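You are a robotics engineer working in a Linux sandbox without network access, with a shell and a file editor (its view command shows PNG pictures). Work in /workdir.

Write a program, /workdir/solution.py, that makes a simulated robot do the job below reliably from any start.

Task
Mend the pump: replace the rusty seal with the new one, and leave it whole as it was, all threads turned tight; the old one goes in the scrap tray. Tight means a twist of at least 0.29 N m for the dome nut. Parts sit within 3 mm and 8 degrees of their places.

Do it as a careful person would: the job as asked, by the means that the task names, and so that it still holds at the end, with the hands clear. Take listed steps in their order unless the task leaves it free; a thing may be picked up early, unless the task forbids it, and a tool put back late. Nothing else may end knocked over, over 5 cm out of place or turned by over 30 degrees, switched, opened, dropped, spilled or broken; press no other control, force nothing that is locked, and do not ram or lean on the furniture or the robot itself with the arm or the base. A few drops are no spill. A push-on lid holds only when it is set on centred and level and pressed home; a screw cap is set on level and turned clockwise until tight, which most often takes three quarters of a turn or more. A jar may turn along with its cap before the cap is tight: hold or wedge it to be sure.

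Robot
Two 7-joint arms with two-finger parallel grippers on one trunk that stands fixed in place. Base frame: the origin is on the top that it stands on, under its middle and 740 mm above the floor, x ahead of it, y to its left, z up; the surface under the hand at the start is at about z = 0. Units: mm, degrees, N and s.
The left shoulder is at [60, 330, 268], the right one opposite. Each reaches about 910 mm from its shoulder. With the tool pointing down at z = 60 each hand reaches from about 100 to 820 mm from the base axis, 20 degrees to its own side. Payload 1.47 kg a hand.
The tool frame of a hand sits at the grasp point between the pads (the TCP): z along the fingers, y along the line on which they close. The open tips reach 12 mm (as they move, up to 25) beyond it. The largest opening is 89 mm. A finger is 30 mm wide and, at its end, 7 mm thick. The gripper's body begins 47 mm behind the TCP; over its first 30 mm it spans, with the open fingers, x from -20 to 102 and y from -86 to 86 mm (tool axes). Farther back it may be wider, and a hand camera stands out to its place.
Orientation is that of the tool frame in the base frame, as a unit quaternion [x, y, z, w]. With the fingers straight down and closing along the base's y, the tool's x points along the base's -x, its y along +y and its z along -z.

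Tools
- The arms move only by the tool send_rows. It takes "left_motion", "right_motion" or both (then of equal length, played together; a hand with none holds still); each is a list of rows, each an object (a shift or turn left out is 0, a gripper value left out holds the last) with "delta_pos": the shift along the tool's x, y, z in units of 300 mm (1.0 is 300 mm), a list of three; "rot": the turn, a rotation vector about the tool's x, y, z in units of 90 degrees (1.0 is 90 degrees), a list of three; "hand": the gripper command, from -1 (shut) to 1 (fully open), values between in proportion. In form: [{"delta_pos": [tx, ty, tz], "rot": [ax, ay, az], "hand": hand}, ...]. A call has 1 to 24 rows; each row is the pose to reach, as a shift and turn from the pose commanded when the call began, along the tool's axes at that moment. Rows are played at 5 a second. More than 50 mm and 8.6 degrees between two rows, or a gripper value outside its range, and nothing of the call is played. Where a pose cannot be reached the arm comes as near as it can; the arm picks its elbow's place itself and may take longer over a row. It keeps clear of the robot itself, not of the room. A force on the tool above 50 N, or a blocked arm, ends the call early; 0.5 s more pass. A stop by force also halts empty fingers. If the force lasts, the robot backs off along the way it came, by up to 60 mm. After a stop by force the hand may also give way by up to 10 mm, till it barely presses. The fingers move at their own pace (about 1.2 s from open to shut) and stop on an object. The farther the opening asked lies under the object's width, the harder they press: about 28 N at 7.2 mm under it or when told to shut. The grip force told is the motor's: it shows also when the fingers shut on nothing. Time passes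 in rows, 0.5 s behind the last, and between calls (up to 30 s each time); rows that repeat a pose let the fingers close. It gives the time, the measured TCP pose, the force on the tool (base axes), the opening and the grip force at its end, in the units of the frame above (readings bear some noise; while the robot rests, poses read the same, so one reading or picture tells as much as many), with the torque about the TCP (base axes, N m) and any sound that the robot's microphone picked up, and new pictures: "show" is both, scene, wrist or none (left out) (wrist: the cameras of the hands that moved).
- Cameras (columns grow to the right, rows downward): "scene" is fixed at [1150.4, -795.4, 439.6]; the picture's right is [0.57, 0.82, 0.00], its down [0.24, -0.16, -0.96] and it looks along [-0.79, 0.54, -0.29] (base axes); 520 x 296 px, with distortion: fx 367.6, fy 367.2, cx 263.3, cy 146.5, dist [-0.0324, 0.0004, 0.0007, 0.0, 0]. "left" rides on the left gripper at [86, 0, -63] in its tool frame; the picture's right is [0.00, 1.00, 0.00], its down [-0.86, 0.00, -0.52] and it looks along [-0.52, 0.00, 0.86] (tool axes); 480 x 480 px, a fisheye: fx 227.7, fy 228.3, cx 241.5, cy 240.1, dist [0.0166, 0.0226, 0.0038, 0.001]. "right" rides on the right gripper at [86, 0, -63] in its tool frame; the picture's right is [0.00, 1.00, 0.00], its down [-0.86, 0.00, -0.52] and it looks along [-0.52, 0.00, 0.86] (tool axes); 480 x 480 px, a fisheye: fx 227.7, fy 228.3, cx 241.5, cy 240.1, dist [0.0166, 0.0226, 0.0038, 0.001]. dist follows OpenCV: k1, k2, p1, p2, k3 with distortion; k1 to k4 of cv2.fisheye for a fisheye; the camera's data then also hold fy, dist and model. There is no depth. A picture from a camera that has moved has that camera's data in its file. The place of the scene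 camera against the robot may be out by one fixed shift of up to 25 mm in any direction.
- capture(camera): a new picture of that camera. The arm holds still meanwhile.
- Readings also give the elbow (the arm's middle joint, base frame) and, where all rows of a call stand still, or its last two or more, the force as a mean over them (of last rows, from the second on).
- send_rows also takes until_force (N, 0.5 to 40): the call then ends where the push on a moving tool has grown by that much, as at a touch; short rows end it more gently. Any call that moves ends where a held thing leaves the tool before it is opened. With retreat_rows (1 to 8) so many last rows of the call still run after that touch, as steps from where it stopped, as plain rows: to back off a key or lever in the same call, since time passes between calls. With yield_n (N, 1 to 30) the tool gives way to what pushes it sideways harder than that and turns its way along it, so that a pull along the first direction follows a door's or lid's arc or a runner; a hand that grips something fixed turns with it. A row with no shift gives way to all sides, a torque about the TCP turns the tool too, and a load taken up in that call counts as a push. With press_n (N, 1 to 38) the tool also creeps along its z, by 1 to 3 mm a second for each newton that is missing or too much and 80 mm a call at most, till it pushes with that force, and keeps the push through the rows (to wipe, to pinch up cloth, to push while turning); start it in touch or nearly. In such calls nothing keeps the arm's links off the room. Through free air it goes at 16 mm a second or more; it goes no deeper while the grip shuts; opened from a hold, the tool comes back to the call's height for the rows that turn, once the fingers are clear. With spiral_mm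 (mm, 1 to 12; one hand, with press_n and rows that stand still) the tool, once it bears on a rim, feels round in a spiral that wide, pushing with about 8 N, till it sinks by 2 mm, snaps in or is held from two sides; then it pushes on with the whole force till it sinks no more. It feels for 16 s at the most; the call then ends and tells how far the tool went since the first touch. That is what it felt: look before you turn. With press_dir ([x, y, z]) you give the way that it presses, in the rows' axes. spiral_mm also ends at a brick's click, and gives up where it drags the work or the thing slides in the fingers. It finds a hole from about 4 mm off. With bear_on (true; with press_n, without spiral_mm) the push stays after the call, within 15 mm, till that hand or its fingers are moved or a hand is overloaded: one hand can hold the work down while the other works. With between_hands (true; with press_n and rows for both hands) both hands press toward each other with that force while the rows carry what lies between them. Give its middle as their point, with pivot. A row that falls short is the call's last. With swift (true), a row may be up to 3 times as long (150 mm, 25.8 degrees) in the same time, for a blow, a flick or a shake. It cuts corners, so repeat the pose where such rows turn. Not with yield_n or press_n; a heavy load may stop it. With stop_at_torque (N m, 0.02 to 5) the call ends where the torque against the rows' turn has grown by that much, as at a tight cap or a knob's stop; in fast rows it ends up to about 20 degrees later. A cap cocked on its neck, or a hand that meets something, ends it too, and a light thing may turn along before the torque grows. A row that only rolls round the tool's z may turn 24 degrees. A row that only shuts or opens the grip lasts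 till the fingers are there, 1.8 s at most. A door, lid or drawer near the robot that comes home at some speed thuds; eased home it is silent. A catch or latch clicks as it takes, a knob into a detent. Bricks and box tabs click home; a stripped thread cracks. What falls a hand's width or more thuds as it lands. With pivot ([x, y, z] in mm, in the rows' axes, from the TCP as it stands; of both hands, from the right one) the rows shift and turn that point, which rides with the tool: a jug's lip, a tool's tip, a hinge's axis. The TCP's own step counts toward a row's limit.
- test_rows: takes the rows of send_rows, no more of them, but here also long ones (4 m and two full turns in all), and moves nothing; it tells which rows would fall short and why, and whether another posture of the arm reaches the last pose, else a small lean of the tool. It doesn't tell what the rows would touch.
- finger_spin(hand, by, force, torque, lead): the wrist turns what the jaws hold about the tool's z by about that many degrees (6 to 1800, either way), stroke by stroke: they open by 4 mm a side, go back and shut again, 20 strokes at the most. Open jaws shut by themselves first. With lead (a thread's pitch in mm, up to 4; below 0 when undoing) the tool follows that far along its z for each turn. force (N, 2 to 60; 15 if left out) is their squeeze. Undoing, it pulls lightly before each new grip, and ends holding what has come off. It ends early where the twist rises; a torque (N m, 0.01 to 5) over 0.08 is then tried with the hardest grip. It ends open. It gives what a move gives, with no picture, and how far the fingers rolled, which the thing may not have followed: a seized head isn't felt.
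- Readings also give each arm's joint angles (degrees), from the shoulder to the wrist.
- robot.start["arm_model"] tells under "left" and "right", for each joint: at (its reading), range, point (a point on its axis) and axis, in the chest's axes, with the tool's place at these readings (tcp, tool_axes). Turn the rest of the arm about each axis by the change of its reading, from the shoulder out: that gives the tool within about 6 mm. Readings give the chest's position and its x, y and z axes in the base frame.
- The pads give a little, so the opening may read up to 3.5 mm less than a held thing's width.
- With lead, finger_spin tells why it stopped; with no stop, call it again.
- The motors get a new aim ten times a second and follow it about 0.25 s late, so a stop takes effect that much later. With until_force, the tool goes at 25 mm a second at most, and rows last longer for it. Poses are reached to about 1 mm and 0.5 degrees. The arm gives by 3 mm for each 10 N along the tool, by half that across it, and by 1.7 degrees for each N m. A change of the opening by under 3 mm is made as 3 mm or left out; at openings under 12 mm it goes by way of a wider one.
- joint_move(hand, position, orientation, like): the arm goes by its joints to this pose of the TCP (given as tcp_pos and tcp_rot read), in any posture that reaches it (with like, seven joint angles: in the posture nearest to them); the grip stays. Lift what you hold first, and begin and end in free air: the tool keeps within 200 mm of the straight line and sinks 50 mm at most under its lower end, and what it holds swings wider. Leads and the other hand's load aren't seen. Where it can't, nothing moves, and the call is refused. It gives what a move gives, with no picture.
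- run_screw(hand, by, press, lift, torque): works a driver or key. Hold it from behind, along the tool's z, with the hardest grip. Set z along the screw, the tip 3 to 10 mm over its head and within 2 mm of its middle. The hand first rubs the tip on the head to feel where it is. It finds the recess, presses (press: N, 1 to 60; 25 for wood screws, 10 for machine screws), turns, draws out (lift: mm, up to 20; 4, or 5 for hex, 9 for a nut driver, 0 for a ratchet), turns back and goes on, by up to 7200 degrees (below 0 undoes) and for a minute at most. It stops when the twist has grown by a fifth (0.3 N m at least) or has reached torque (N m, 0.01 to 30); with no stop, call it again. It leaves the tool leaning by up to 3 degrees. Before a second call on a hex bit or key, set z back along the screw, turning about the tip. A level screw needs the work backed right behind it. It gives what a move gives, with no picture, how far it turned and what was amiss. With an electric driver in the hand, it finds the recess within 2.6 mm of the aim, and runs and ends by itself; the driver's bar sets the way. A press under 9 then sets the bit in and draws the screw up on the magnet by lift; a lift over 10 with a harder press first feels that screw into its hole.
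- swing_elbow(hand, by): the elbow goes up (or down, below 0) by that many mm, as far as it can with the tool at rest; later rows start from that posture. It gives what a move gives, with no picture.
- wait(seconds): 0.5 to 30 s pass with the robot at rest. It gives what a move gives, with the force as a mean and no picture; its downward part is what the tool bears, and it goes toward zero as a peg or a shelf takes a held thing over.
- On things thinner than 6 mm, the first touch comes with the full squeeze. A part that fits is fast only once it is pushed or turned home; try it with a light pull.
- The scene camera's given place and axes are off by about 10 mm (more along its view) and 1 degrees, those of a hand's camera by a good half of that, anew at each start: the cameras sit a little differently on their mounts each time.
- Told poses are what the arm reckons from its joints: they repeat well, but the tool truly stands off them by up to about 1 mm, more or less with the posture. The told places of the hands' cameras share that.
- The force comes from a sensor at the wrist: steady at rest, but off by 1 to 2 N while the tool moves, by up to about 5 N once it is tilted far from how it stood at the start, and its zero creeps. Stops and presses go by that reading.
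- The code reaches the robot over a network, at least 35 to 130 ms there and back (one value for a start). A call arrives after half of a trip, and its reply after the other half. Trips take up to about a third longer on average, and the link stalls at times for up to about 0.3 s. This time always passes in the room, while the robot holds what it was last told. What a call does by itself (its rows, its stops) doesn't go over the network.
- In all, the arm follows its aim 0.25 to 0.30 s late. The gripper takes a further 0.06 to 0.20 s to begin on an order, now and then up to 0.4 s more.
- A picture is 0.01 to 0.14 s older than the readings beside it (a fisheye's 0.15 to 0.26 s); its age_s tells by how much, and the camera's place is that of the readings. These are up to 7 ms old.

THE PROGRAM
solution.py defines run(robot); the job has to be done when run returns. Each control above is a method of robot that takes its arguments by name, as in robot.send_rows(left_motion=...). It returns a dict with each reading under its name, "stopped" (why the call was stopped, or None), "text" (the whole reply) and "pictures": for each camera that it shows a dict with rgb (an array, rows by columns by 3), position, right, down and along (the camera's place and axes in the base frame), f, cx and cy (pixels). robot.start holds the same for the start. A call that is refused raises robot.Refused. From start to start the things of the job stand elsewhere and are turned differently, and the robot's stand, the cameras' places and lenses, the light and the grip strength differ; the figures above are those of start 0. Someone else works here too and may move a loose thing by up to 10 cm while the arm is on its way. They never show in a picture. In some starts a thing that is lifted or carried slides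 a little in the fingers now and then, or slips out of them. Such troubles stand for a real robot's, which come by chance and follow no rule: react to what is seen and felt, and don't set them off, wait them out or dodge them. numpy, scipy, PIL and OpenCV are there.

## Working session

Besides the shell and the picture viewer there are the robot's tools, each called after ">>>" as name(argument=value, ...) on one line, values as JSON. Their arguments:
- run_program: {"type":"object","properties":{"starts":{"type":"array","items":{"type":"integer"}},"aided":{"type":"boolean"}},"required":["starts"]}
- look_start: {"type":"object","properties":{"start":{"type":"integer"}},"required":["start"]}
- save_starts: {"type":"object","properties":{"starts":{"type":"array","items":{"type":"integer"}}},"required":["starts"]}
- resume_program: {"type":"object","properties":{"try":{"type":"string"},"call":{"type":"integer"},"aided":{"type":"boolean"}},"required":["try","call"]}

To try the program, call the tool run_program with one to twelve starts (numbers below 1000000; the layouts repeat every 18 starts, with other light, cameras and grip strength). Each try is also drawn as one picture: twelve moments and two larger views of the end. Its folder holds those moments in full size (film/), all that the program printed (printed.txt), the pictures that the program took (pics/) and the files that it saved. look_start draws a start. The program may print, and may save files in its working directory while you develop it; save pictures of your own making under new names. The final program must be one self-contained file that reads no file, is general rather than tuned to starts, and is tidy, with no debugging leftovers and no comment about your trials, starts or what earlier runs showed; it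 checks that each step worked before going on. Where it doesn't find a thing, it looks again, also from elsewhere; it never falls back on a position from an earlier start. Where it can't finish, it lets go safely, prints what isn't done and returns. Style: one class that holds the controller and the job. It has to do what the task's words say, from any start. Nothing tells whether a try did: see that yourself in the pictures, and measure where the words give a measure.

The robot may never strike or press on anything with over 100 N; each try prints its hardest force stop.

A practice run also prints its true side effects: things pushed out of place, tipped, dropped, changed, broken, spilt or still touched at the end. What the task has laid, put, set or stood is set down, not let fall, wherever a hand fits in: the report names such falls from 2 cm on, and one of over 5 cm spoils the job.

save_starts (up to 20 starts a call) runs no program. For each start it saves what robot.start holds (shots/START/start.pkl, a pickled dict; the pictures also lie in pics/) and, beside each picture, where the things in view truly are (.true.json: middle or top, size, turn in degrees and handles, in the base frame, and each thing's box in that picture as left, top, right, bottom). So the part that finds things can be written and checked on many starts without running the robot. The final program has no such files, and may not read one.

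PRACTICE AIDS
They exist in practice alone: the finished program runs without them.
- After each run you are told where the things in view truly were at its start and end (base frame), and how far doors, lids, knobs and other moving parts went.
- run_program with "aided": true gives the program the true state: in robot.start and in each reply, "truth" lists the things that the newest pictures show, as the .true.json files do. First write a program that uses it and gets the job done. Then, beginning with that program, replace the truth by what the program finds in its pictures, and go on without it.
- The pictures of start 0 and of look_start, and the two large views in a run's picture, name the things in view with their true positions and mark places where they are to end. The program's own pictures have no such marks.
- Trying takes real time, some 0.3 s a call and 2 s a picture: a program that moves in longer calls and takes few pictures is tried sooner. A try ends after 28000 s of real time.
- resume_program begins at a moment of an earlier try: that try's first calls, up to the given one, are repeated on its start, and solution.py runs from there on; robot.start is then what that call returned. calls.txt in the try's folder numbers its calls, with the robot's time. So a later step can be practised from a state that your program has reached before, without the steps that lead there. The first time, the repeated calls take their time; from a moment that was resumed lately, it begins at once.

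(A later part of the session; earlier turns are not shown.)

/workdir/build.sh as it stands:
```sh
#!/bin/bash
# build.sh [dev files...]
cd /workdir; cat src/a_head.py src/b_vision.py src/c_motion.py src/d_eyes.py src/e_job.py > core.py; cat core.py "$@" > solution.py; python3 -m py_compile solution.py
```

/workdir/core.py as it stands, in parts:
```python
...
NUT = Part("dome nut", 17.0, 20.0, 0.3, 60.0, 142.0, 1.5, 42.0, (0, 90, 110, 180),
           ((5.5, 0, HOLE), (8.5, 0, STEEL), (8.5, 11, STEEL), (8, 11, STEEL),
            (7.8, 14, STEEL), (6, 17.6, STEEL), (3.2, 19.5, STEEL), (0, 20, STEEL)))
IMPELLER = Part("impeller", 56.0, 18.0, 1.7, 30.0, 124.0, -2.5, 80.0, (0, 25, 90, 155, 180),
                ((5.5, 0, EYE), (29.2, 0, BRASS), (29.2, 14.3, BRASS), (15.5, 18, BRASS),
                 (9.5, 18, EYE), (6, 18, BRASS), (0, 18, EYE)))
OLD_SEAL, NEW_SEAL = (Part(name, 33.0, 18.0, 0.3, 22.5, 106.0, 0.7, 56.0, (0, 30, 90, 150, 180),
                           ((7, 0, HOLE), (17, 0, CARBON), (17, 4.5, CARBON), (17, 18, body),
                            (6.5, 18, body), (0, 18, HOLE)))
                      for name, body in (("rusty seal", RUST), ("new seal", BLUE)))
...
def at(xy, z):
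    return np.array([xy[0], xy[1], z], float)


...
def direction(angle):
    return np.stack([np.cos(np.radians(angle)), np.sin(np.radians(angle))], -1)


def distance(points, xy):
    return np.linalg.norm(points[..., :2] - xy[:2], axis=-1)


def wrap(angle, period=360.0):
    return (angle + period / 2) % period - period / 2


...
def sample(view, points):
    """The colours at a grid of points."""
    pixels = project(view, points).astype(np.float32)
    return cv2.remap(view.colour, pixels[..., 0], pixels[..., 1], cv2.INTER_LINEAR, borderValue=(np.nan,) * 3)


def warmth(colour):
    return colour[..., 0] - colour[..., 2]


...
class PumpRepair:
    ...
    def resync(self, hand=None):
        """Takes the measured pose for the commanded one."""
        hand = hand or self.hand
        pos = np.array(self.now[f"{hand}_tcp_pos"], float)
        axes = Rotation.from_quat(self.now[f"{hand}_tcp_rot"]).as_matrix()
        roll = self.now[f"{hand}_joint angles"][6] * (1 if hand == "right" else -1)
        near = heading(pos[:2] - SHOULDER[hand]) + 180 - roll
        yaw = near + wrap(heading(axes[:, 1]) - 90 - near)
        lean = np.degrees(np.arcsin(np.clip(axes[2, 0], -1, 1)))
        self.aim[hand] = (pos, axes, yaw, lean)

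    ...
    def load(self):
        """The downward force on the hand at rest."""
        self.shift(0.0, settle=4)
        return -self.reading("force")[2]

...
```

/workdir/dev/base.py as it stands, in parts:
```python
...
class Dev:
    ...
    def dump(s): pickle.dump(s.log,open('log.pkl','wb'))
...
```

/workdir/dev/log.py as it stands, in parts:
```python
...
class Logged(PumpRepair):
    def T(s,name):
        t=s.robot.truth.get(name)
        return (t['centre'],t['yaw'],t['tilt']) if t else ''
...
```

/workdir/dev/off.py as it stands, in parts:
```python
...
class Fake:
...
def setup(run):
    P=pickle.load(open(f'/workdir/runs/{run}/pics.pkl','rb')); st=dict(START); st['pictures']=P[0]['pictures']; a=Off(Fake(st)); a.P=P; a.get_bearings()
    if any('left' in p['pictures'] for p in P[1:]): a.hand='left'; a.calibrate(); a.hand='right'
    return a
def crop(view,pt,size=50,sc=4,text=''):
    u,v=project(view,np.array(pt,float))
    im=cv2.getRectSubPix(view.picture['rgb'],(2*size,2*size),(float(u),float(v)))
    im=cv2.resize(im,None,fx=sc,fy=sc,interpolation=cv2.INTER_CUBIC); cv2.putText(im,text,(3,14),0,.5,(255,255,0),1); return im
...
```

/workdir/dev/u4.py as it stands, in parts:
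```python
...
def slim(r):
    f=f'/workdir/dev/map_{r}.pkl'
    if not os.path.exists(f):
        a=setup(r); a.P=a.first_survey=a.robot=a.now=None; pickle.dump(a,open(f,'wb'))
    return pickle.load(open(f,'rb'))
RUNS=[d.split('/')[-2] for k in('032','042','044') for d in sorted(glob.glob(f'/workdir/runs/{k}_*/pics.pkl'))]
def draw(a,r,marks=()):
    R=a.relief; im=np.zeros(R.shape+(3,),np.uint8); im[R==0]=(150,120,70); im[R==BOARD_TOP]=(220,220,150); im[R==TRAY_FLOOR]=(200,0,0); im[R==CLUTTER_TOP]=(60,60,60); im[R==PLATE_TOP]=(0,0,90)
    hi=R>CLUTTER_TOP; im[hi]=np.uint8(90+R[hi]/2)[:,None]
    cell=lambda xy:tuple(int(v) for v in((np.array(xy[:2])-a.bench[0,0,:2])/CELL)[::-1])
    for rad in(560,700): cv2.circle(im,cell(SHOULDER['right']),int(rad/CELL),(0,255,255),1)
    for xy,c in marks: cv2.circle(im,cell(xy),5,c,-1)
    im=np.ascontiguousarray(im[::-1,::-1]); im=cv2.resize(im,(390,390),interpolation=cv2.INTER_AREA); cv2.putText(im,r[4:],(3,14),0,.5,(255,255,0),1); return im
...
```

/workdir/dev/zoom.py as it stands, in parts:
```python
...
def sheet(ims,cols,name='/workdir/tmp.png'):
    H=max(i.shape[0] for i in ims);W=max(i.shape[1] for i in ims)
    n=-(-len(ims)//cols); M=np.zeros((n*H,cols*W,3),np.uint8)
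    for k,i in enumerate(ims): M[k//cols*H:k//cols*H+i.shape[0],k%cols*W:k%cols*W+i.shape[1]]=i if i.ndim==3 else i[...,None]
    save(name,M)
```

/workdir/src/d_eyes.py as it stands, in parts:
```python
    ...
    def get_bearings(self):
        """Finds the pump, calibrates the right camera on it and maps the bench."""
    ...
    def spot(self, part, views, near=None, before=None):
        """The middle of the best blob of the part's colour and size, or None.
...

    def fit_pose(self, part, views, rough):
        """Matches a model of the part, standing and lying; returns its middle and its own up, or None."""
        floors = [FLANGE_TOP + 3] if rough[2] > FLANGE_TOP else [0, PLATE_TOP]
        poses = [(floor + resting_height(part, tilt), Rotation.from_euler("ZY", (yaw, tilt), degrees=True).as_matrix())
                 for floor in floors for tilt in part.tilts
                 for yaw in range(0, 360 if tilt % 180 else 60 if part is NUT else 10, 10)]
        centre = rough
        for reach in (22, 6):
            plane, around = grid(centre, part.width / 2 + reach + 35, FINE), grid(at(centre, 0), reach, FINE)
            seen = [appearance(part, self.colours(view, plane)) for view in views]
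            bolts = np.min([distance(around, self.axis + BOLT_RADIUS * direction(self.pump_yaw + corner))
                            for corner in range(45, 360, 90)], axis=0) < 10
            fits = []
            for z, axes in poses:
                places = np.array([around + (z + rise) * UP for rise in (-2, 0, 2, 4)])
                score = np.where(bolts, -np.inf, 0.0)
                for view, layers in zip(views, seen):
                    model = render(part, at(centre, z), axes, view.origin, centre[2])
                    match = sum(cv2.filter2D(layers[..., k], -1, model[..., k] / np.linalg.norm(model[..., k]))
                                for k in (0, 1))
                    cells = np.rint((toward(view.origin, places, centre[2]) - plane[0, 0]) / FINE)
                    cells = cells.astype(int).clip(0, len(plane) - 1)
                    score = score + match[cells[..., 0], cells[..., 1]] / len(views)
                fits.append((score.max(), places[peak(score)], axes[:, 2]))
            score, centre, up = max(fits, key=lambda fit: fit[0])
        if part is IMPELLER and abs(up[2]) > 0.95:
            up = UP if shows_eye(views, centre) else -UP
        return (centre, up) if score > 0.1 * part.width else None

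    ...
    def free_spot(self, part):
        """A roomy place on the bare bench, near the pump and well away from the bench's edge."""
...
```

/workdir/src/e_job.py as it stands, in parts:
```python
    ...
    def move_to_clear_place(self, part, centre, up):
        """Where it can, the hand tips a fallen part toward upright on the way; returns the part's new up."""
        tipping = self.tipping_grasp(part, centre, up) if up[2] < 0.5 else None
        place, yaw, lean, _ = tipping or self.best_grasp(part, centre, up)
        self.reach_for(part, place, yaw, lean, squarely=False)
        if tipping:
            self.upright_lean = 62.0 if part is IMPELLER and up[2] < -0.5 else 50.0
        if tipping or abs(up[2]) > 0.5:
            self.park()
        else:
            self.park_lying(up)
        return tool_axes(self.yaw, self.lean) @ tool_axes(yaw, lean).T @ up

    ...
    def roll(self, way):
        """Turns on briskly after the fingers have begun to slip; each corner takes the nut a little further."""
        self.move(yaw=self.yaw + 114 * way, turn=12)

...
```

View /workdir/tmp.png

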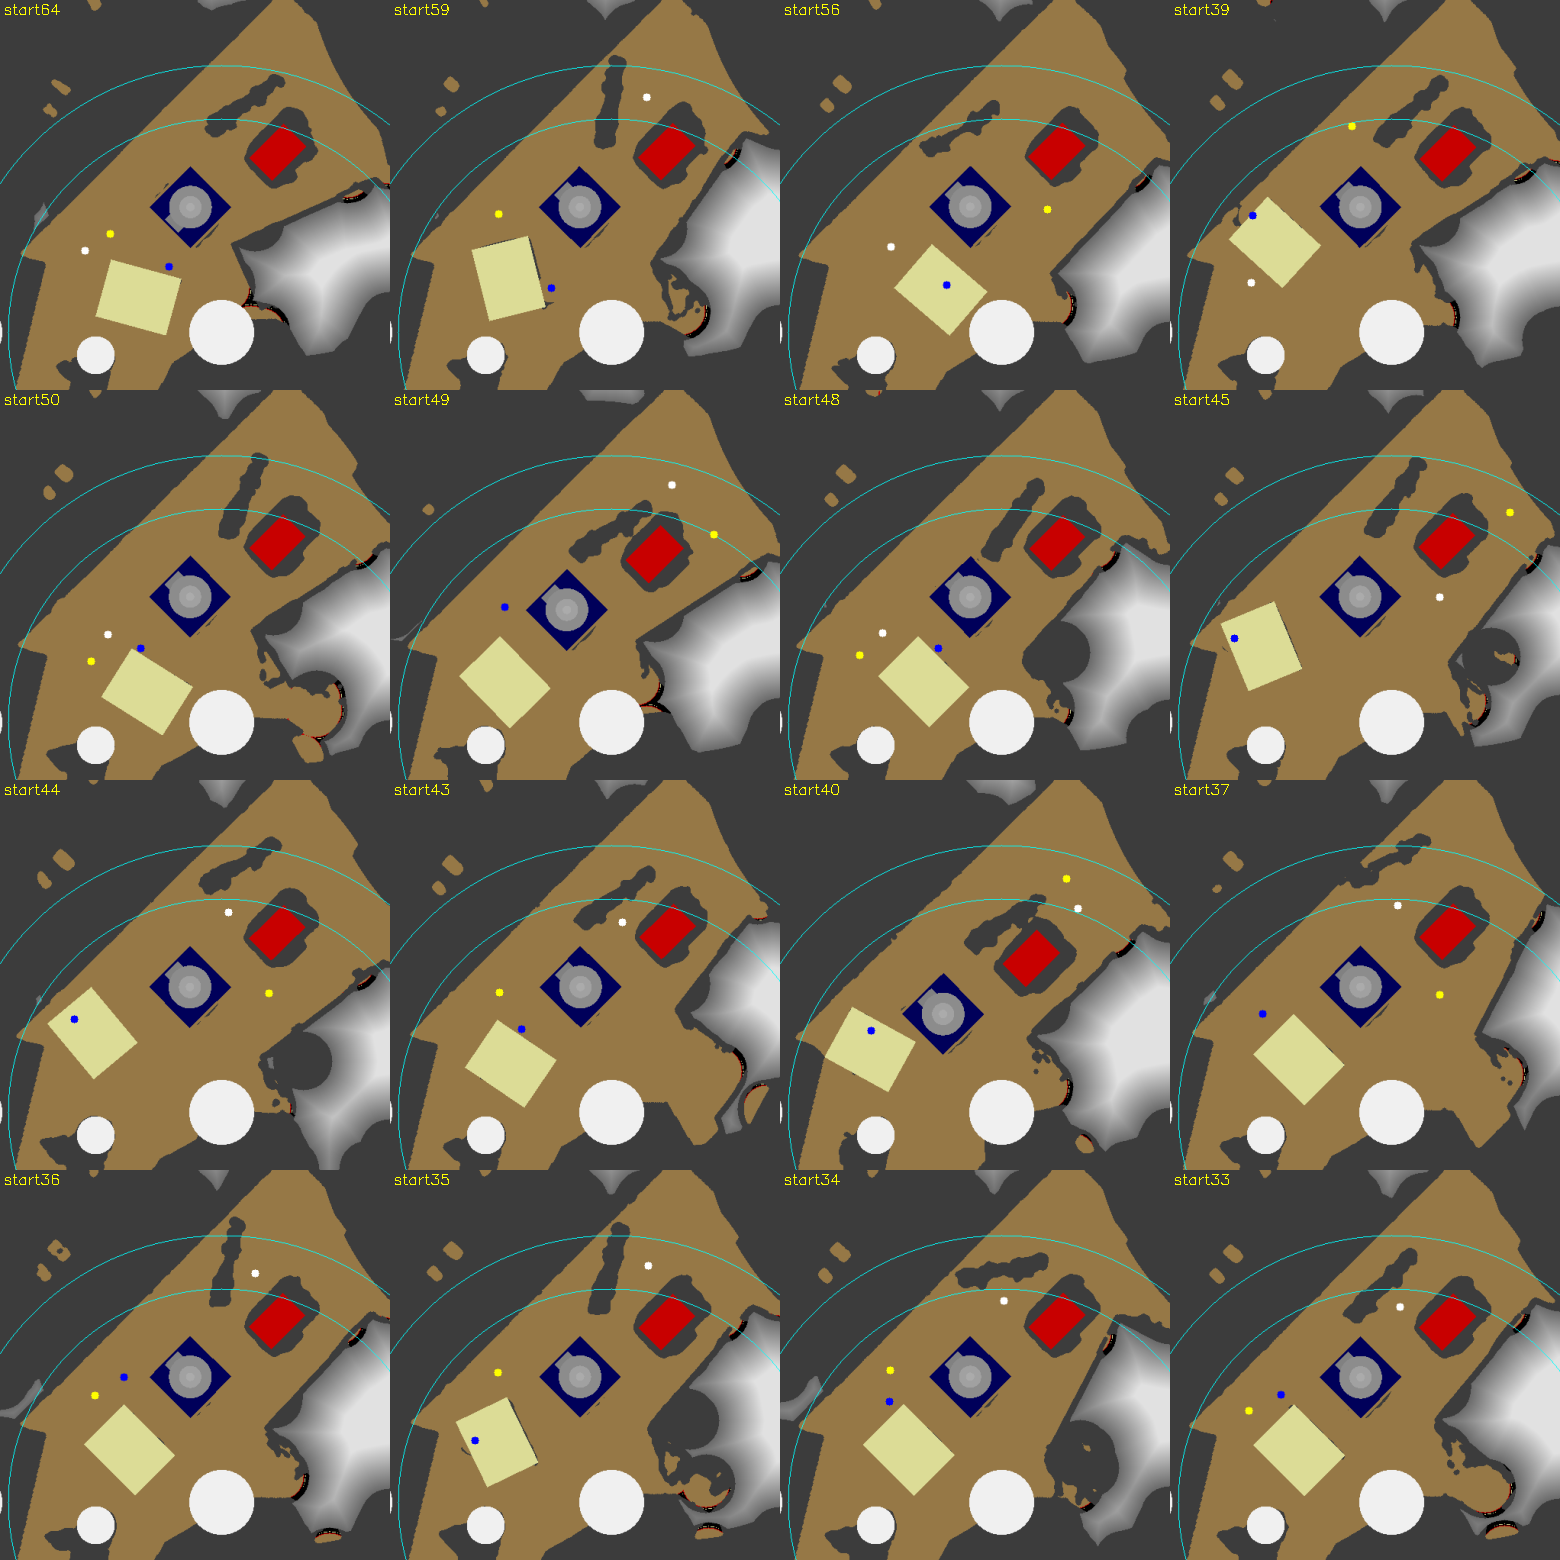

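```bash
cd /workdir && ./build.sh dev/log.py && cat dev/s7.py dev/s6.py
```

```text
class Scenario(Logged):
    def gauge(s,*t):
        s.robot.capture(camera='right'); s.say(*t,'nut',s.T('dome nut')[1],'imp',s.T('impeller')[1]); return s.T('dome nut')[1]
    def roll(s,way):
        super().roll(way); s.gauge('rolled')
    def main(s):
        s.hand='right'; s.axis=np.array([389.3,-247.5]); s.pump_yaw=45.; s.relief=np.zeros(s.bench.shape[:2],np.float32)
        s.gauge('begin')
        s.tighten(); s.release_on_shaft(); n=s.gauge('tight')
        s.unscrew(0.); s.say(s.now['stopped'],s.pos,s.width)
class Scenario(Logged):
    def main(s):
        s.hand='right'; s.axis=np.array([389.5,-247.6]); s.pump_yaw=45.; s.relief=np.zeros(s.bench.shape[:2],np.float32)
        s.close_on_shaft(NUT); s.feel_axis()
        for k in range(3):
            s.find_flats(NUT); t=[];w=[]
            for _ in range(20):
                s.give(yaw=s.yaw+0.6); t.append(round(-s.twist,2)); w.append(s.width)
            s.say('undo',t,w)
            s.regrip(NUT,s.yaw-12)
```

>>> run_program(starts=[39,64], aided=true)

```text
start 39: the program ran to its end; ended at 1723 s after 854 calls; force stops 0; side effects: none; picture: runs/045_start39/film.png
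truly, at the start (base frame, mm): new seal middle [366.0, 30.0, 21.0], turned -177.0 degrees; impeller middle [389.0, -247.0, 133.0], turned 135.0 degrees; dome nut middle [389.0, -247.0, 152.0], turned 135.0 degrees; rusty seal middle [389.0, -247.0, 115.0], turned 135.0 degrees; scrap tray top [537.0, -481.0, 4.0], turned 135.0 degrees; spares board middle [294.0, -24.0, 6.0], turned 138.0 degrees; coolant pump middle [389.0, -247.0, 76.0], turned 135.0 degrees; leaflet middle [334.0, -604.0, 133.0], turned 123.0 degrees
truly, at the end (base frame, mm): new seal middle [389.0, -247.0, 115.0], turned 111.0 degrees; impeller middle [389.0, -247.0, 133.0], turned 133.0 degrees; dome nut middle [389.0, -247.0, 152.0], turned -124.0 degrees; rusty seal middle [537.0, -482.0, 13.0], turned 135.0 degrees; scrap tray top [538.0, -481.0, 4.0], turned 135.0 degrees; leaflet middle [334.0, -604.0, 133.0], turned 123.0 degrees; scrap tray middle [538.0, -481.0, 14.0], turned 135.0 degrees; pump spanner middle [620.0, -366.0, 25.0], turned 134.0 degrees; coolant pump middle [389.0, -247.0, 76.0], turned 135.0 degrees; spanner rest middle [620.0, -366.0, 11.0], turned 134.0 degrees
25 t60 axis [ 388.5 -247.9] yaw 44.5 ([389.0, -247.0, 76.0], 135.0, 0) seal [368.  34.] tray [ 531.5 -477.5]
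62 t116 wring 1 [0.25, 0.35, 0.11, 0.21, 0.2, 0.06, 0.05, 0.06] 17.2
   ! 119 stopped in row 9 (right hand): the held thing left the tool; the commanded pose is now the measured one
Setback: stopped in row 9 (right hand): the held thing left the tool; the commanded pose is now the measured one
154 t440 locate impeller right [ 362. -101.    7.] [-0. -0. -1.] ([362.0, -100.0, 9.0], -128.0, 180)
154 t440 reach impeller [ 369.3 -107.8    7. ] 317 -25.0
165 t474 set_down impeller [ 600. -224.] 151 62.0
185 t515 locate impeller right [ 594.  -221.5   29.2] [-0.9  0.5  0. ] ([598.0, -222.0, 29.0], 62.0, 90)
185 t515 reach impeller [ 585.3 -216.5   29.2] 150 -25.0
198 t548 set_down impeller [ 600. -224.] 141 50.0
   ! 530 stopped in row 2 (right hand): the held thing left the tool; the commanded pose is now the measured one
   ! 568 heard: thud
   ! 569 stopped in row 1 (right hand): the held thing left the tool; the commanded pose is now the measured one
Setback: stopped in row 1 (right hand): the held thing left the tool; the commanded pose is now the measured one
575 t1124 proud dome nut -5.7 0.0
   ! 632 heard: thud stopped in row 23 (right hand): the held thing left the tool; the commanded pose is now the measured one
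Setback: stopped in row 23 (right hand): the held thing left the tool; the commanded pose is now the measured one
822 t1715 tighten 0.4 calls 77 yaw 107
The pump is mended.
elbow min -299 z 405 J3 56 t 1723.2 calls 827 cpu 98

start 64: the program ran to its end; ended at 1264 s after 598 calls; force stops 0; side effects: none; picture: runs/045_start64/film.png
truly, at the start (base frame, mm): new seal middle [230.0, -191.0, 9.0], turned -110.0 degrees; impeller middle [389.0, -247.0, 133.0], turned 135.0 degrees; dome nut middle [389.0, -247.0, 152.0], turned 135.0 degrees; rusty seal middle [389.0, -247.0, 115.0], turned 135.0 degrees; scrap tray top [537.0, -481.0, 4.0], turned 135.0 degrees; leaflet middle [294.0, -578.0, 133.0], turned 114.0 degrees; coolant pump middle [389.0, -247.0, 76.0], turned 135.0 degrees; scrap tray middle [537.0, -481.0, 14.0], turned 135.0 degrees
truly, at the end (base frame, mm): new seal middle [389.0, -247.0, 115.0], turned -152.0 degrees; impeller middle [389.0, -247.0, 133.0], turned 134.0 degrees; dome nut middle [389.0, -247.0, 152.0], turned 41.0 degrees; rusty seal middle [536.0, -481.0, 13.0], turned 135.0 degrees; scrap tray top [538.0, -481.0, 4.0], turned 135.0 degrees; leaflet middle [294.0, -578.0, 133.0], turned 114.0 degrees; scrap tray middle [538.0, -481.0, 14.0], turned 135.0 degrees; pump spanner middle [633.0, -375.0, 25.0], turned 125.0 degrees; coolant pump middle [389.0, -247.0, 76.0], turned 135.0 degrees; spanner rest middle [633.0, -375.0, 11.0], turned 125.0 degrees
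26 t60 axis [ 388.3 -248. ] yaw 45.1 ([389.0, -247.0, 76.0], 135.0, 0) seal [ 226. -192.] tray [ 533. -477.]
35 t78 proud dome nut -1.0 0.0
68 t123 wring 1 [0.3, 0.2, 0.21, 0.24, 0.16, 0.04, -0.02, 0.03] 17.2
236 t555 locate new seal left [ 230. -190.    9.] [0. 0. 1.] ([230.0, -191.0, 9.0], -110.0, 0)
588 t1255 tighten 0.42 calls 94 yaw 90
The pump is mended.
elbow min -295 z 419 J3 43 t 1263.8 calls 594 cpu 41
```

```bash
cd /workdir && cat > dev/u6.py <<'E'
from dev.u4 import *
class Y(Off):
    def find_pump_yaw(s,views,middles):
        y=super().find_pump_yaw(views,middles); s.keep=(views,middles,y); raise StopIteration
def one(r):
    P=pickle.load(open(f'/workdir/runs/{r}/pics.pkl','rb')); st=dict(START); st['pictures']=P[0]['pictures']; a=Y(Fake(st)); a.P=P
    try: a.get_bearings()
    except StopIteration: pass
    return r,a.keep
if __name__=='__main__':
    runs=RUNS+['045_start39','045_start64']
    K=[one(r) for r in runs]; pickle.dump(K,open('dev/yaws.pkl','wb'))
    for r,(views,middles,y) in K:
        sides=(y-45)%90+45+np.arange(0,360,90); sides=np.roll(sides,-int(np.argmin(abs(wrap(sides-45)))))
        w=np.array([warmth(sample(v,np.c_[m+63*direction(sides),np.full(4,78)][None])[0]) for v,m in zip(views,middles)])
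        print(r,y,np.round(np.nan_to_num(w).sum(0),2).tolist())
    A=[slim(r) for r in('045_start39','045_start64')]; ims=[]
    for r,a in zip(('045_start39','045_start64'),A):
        a.hand='right'; m=[(a.lies_at[NEW_SEAL],(0,0,255))]
        for part,c in((NUT,(255,255,255)),(IMPELLER,(255,255,0))):
            xy=a.free_spot(part); a.lies_at[part]=xy; m.append((xy,c))
        ims.append(draw(a,r,m))
    views,middles,y=K[-1][1]
    ims+=[crop(v,at(m,78),95,2) for v,m in zip(views,middles)]
    sheet(ims,3)
E
timeout 570 python -m dev.u6
```

```text
032_start19 45.0 [-0.3700000047683716, 1.7999999523162842, 1.0, 1.590000033378601]
032_start21 44.0 [-0.20000000298023224, 1.440000057220459, 0.9800000190734863, 0.3499999940395355]
032_start24 45.0 [-1.4299999475479126, 0.1899999976158142, -0.5, 2.4600000381469727]
032_start26 45.0 [0.8199999928474426, 2.5, 1.8600000143051147, 1.5399999618530273]
032_start27 46.0 [-1.4700000286102295, 0.3499999940395355, 0.5, 2.9600000381469727]
032_start29 45.0 [-1.3300000429153442, 1.5099999904632568, 0.20000000298023224, 3.0999999046325684]
032_start30 45.0 [-1.5700000524520874, 0.4699999988079071, 0.7599999904632568, 0.3700000047683716]
032_start33 45.0 [-2.200000047683716, 0.7799999713897705, -0.7900000214576721, 2.7100000381469727]
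032_start34 45.0 [-1.7400000095367432, 1.2000000476837158, -0.009999999776482582, 3.130000114440918]
032_start35 45.0 [-1.6200000047683716, 2.5399999618530273, 1.2599999904632568, 3.6700000762939453]
042_start36 45.0 [-1.7100000381469727, 1.309999942779541, 0.6700000166893005, 3.259999990463257]
042_start37 45.0 [-1.8300000429153442, 0.8199999928474426, -0.14000000059604645, 3.140000104904175]
042_start38 45.0 [-1.6200000047683716, 1.190000057220459, 1.0, 2.8499999046325684]
042_start40 45.0 [-1.8200000524520874, 0.9399999976158142, -0.3400000035762787, -0.5799999833106995]
042_start41 45.0 [-0.8299999833106995, 0.4300000071525574, 0.7599999904632568, 2.640000104904175]
042_start43 45.0 [-0.6800000071525574, 1.5, 0.6200000047683716, 2.0199999809265137]
042_start44 45.0 [-0.4000000059604645, 1.2300000190734863, 0.8700000047683716, 2.759999990463257]
042_start45 46.0 [-1.0499999523162842, 0.12999999523162842, -0.10999999940395355, 2.049999952316284]
042_start46 45.0 [-1.9700000286102295, 1.5199999809265137, 0.3199999928474426, 3.309999942779541]
042_start48 44.0 [-1.1399999856948853, 1.350000023841858, -0.36000001430511475, 3.0799999237060547]
042_start49 45.0 [-1.6299999952316284, 0.6800000071525574, -1.4500000476837158, 1.690000057220459]
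042_start50 45.0 [-1.0099999904632568, 1.340000033378601, 0.8999999761581421, 4.139999866485596]
044_start39 44.0 [-1.9199999570846558, 1.3300000429153442, -0.25, 2.630000114440918]
044_start56 45.0 [-1.1299999952316284, 1.1299999952316284, 0.009999999776482582, 1.840000033378601]
044_start59 45.0 [-1.690000057220459, 0.5299999713897705, -1.2899999618530273, 0.6100000143051147]
044_start64 132.0 [-0.10999999940395355, -0.25999999046325684, 1.9500000476837158, 1.4600000381469727]
045_start39 44.0 [-1.9199999570846558, 1.2599999904632568, -0.07999999821186066, 2.930000066757202]
045_start64 42.0 [-0.07999999821186066, -0.07000000029802322, 1.7999999523162842, 1.440000057220459]
```

View /workdir/tmp.png

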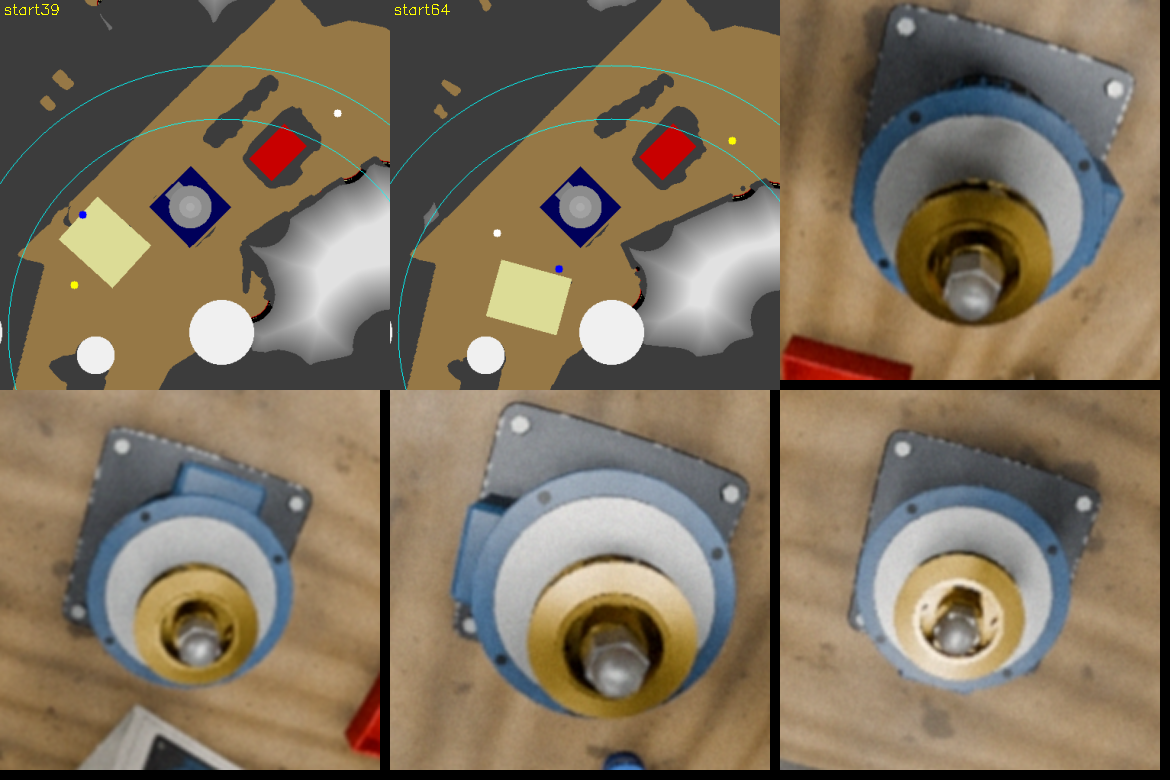

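```bash
cd /workdir && cat > dev/u7.py <<'E'
from dev.off import *
K=pickle.load(open('dev/yaws.pkl','rb'))
for R in (62,64,66):
  for mode in ('all','facing'):
    M=[]
    for r,(views,middles,y) in K:
        sides=(y-45)%90+45+np.arange(0,360,90); sides=np.roll(sides,-int(np.argmin(abs(wrap(sides-45)))))
        def around(radius,z,angles): return np.array([sample(v,np.c_[m+radius*direction(angles),np.full(len(angles),z)][None])[0] for v,m in zip(views,middles)])
        w=np.mean([np.nan_to_num(warmth(around(R,78,sides+d))) for d in(-10,0,10)],0)
        if mode=='all': s=w.mean(0)
        else:
            k=np.argmax([direction(sides)@(v.origin[:2]-m) for v,m in zip(views,middles)],0); s=w[k,range(4)]
        M.append(s[1:].min()-s[0])
    print(R,mode,np.round(np.sort(M)[:8],2).tolist(),np.round(np.median(M),2))
E
python -m dev.u7
```

```text
62 all [-0.09000000357627869, -0.03999999910593033, 0.05999999865889549, 0.07000000029802322, 0.07000000029802322, 0.09000000357627869, 0.11999999731779099, 0.15000000596046448] 0.25
62 facing [0.029999999329447746, 0.12999999523162842, 0.12999999523162842, 0.1599999964237213, 0.18000000715255737, 0.18000000715255737, 0.1899999976158142, 0.1899999976158142] 0.25
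64 all [0.05999999865889549, 0.05999999865889549, 0.17000000178813934, 0.18000000715255737, 0.20000000298023224, 0.20000000298023224, 0.28999999165534973, 0.30000001192092896] 0.39
64 facing [0.12999999523162842, 0.14000000059604645, 0.1599999964237213, 0.17000000178813934, 0.1899999976158142, 0.20999999344348907, 0.2199999988079071, 0.23000000417232513] 0.29
66 all [0.029999999329447746, 0.05999999865889549, 0.05999999865889549, 0.12999999523162842, 0.1599999964237213, 0.1599999964237213, 0.1899999976158142, 0.38999998569488525] 0.55
66 facing [0.05999999865889549, 0.09000000357627869, 0.11999999731779099, 0.15000000596046448, 0.18000000715255737, 0.18000000715255737, 0.18000000715255737, 0.20999999344348907] 0.36
```

```bash
cd /workdir && cat > dev/alldata.py <<'E'
from dev.off import *
import os,glob
from multiprocessing import Pool
def one(r):
    f=f'/workdir/dev/all_{r}.pkl'
    if os.path.exists(f): return pickle.load(open(f,'rb'))
    out=[]
    try:
        a=setup(r); P=a.P; i=1+sum(p['tag']=='get_bearings' for p in P)
        while i<len(P)-1 and len(out)<16:
            p,q=P[i],P[i+1]; h=list(p['pictures'])[0]; name=p['tag'][7:]
            if p['tag'].startswith('locate') and name!='impeller' and q['tag']==p['tag'] and p['now'][h+'_tcp_pos'][2]<215:
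                t,u=T(p).get(name),T(q).get(name); V=a.V([i,i+1]); xy=np.array(p['now'][h+'_tcp_pos'][:2]); part=PARTS[name]
                rough=a.spot(part,V,near=xy)
                if rough is not None and distance(rough,xy)<30:
                    res=[]
                    for tilts in ((0,),part.tilts[1:]):
                        b=Scored.fit(a,part._replace(tilts=tilts),part,V,rough); res.append(b)
                    out.append((r,p['n'],name,t and t['tilt'],res))
                i+=2
            else: i+=1
    except Exception as e: print(r,repr(e))
    pickle.dump(out,open(f,'wb')); return out
import inspect,textwrap
src=textwrap.dedent(inspect.getsource(PumpRepair.fit_pose)).replace('def fit_pose(self, part,','def fit(self, limited, part,').replace('part.tilts','limited.tilts')
src=src[:src.index('    if part is IMPELLER')]+'    return round(float(score),2),round(float(up[2]),2)\n'
ns={}; exec(src,globals(),ns)
class Scored: fit=staticmethod(ns['fit'])
if __name__=='__main__':
    runs=[d.split('/')[-2] for k in('032','042','044','045') for d in sorted(glob.glob(f'/workdir/runs/{k}_*/pics.pkl'))]
    with Pool(2) as p: D=sum(p.map(one,runs,1),[])
    for name in('dome nut','new seal','rusty seal'):
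        print(name)
        for d in sorted([d for d in D if d[2]==name],key=lambda d:abs(d[4][0][0]/d[4][1][0]-1))[:14]: print('  ',d[0],d[1],'true',d[3],d[4],'%.2f'%(d[4][0][0]/d[4][1][0]))
        print('  n',sum(d[2]==name for d in D))
E
OMP_NUM_THREADS=1 timeout 2400 python -m dev.alldata
```

```text
dome nut
   045_start39 578 true 0 [(2.84, 1.0), (2.84, -0.34)] 1.00
   042_start36 734 true None [(3.01, 1.0), (2.68, 0.0)] 1.12
   044_start39 469 true 0 [(5.21, 1.0), (3.7, -0.34)] 1.41
   032_start29 127 true None [(2.03, 1.0), (3.46, -0.34)] 0.59
   045_start64 429 true 0 [(3.91, 1.0), (2.73, -0.34)] 1.43
   042_start37 538 true None [(1.78, 1.0), (3.19, 0.0)] 0.56
   032_start30 83 true None [(3.91, 1.0), (2.71, 0.0)] 1.44
   042_start37 568 true None [(1.9, 1.0), (3.48, 0.0)] 0.55
   044_start56 560 true 0 [(3.74, 1.0), (2.5, -0.34)] 1.50
   045_start39 650 true 0 [(2.37, 1.0), (1.58, 0.0)] 1.50
   044_start59 112 true 0 [(4.08, 1.0), (2.71, -0.34)] 1.51
   044_start59 80 true 90 [(1.92, 1.0), (3.89, 0.0)] 0.49
   042_start38 518 true None [(4.48, 1.0), (2.95, 0.0)] 1.52
   042_start46 478 true None [(4.02, 1.0), (2.6, -0.34)] 1.55
  n 42
new seal
   042_start49 352 true None [(5.14, 1.0), (4.97, -1.0)] 1.03
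   042_start49 381 true None [(5.88, 1.0), (4.82, -1.0)] 1.22
   042_start36 323 true None [(4.64, 1.0), (6.45, -1.0)] 0.72
   042_start43 253 true None [(6.95, 1.0), (11.9, 0.87)] 0.58
   032_start30 254 true None [(7.15, 1.0), (12.52, 0.87)] 0.57
   042_start48 377 true None [(7.6, 1.0), (13.34, 0.87)] 0.57
   045_start64 233 true 0 [(12.59, 1.0), (8.68, 0.87)] 1.45
   042_start40 213 true None [(12.22, 1.0), (8.29, 0.87)] 1.47
   042_start50 221 true None [(6.93, 1.0), (13.21, 0.87)] 0.52
   044_start39 236 true 37 [(6.72, 1.0), (13.25, 0.87)] 0.51
   042_start49 228 true None [(12.96, 1.0), (8.37, 0.87)] 1.55
   042_start46 273 true None [(11.81, 1.0), (7.62, 0.87)] 1.55
   042_start49 277 true None [(13.03, 1.0), (8.05, 0.87)] 1.62
   042_start36 281 true None [(2.33, 1.0), (6.37, 0.0)] 0.37
  n 67
rusty seal
   042_start37 229 true None [(6.71, 1.0), (6.56, -1.0)] 1.02
   032_start29 260 true None [(8.65, 1.0), (11.52, -1.0)] 0.75
   032_start29 285 true None [(7.18, 1.0), (9.76, -1.0)] 0.74
   042_start37 254 true None [(7.23, 1.0), (10.43, -1.0)] 0.69
   042_start45 182 true None [(2.24, 1.0), (3.78, 0.0)] 0.59
   042_start45 202 true None [(2.13, 1.0), (4.3, 0.0)] 0.50
   042_start45 231 true None [(4.32, 1.0), (9.18, 0.0)] 0.47
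   042_start41 249 true None [(15.15, 1.0), (7.95, 0.87)] 1.91
   042_start45 323 true None [(11.69, 1.0), (6.13, 0.87)] 1.91
   042_start45 451 true None [(11.39, 1.0), (5.9, 0.87)] 1.93
   042_start41 216 true None [(13.86, 1.0), (7.17, -1.0)] 1.93
   042_start45 386 true None [(12.94, 1.0), (6.55, -1.0)] 1.98
   042_start41 191 true None [(11.92, 1.0), (6.0, 0.87)] 1.99
   042_start45 286 true None [(13.33, 1.0), (6.7, 0.87)] 1.99
  n 26
```

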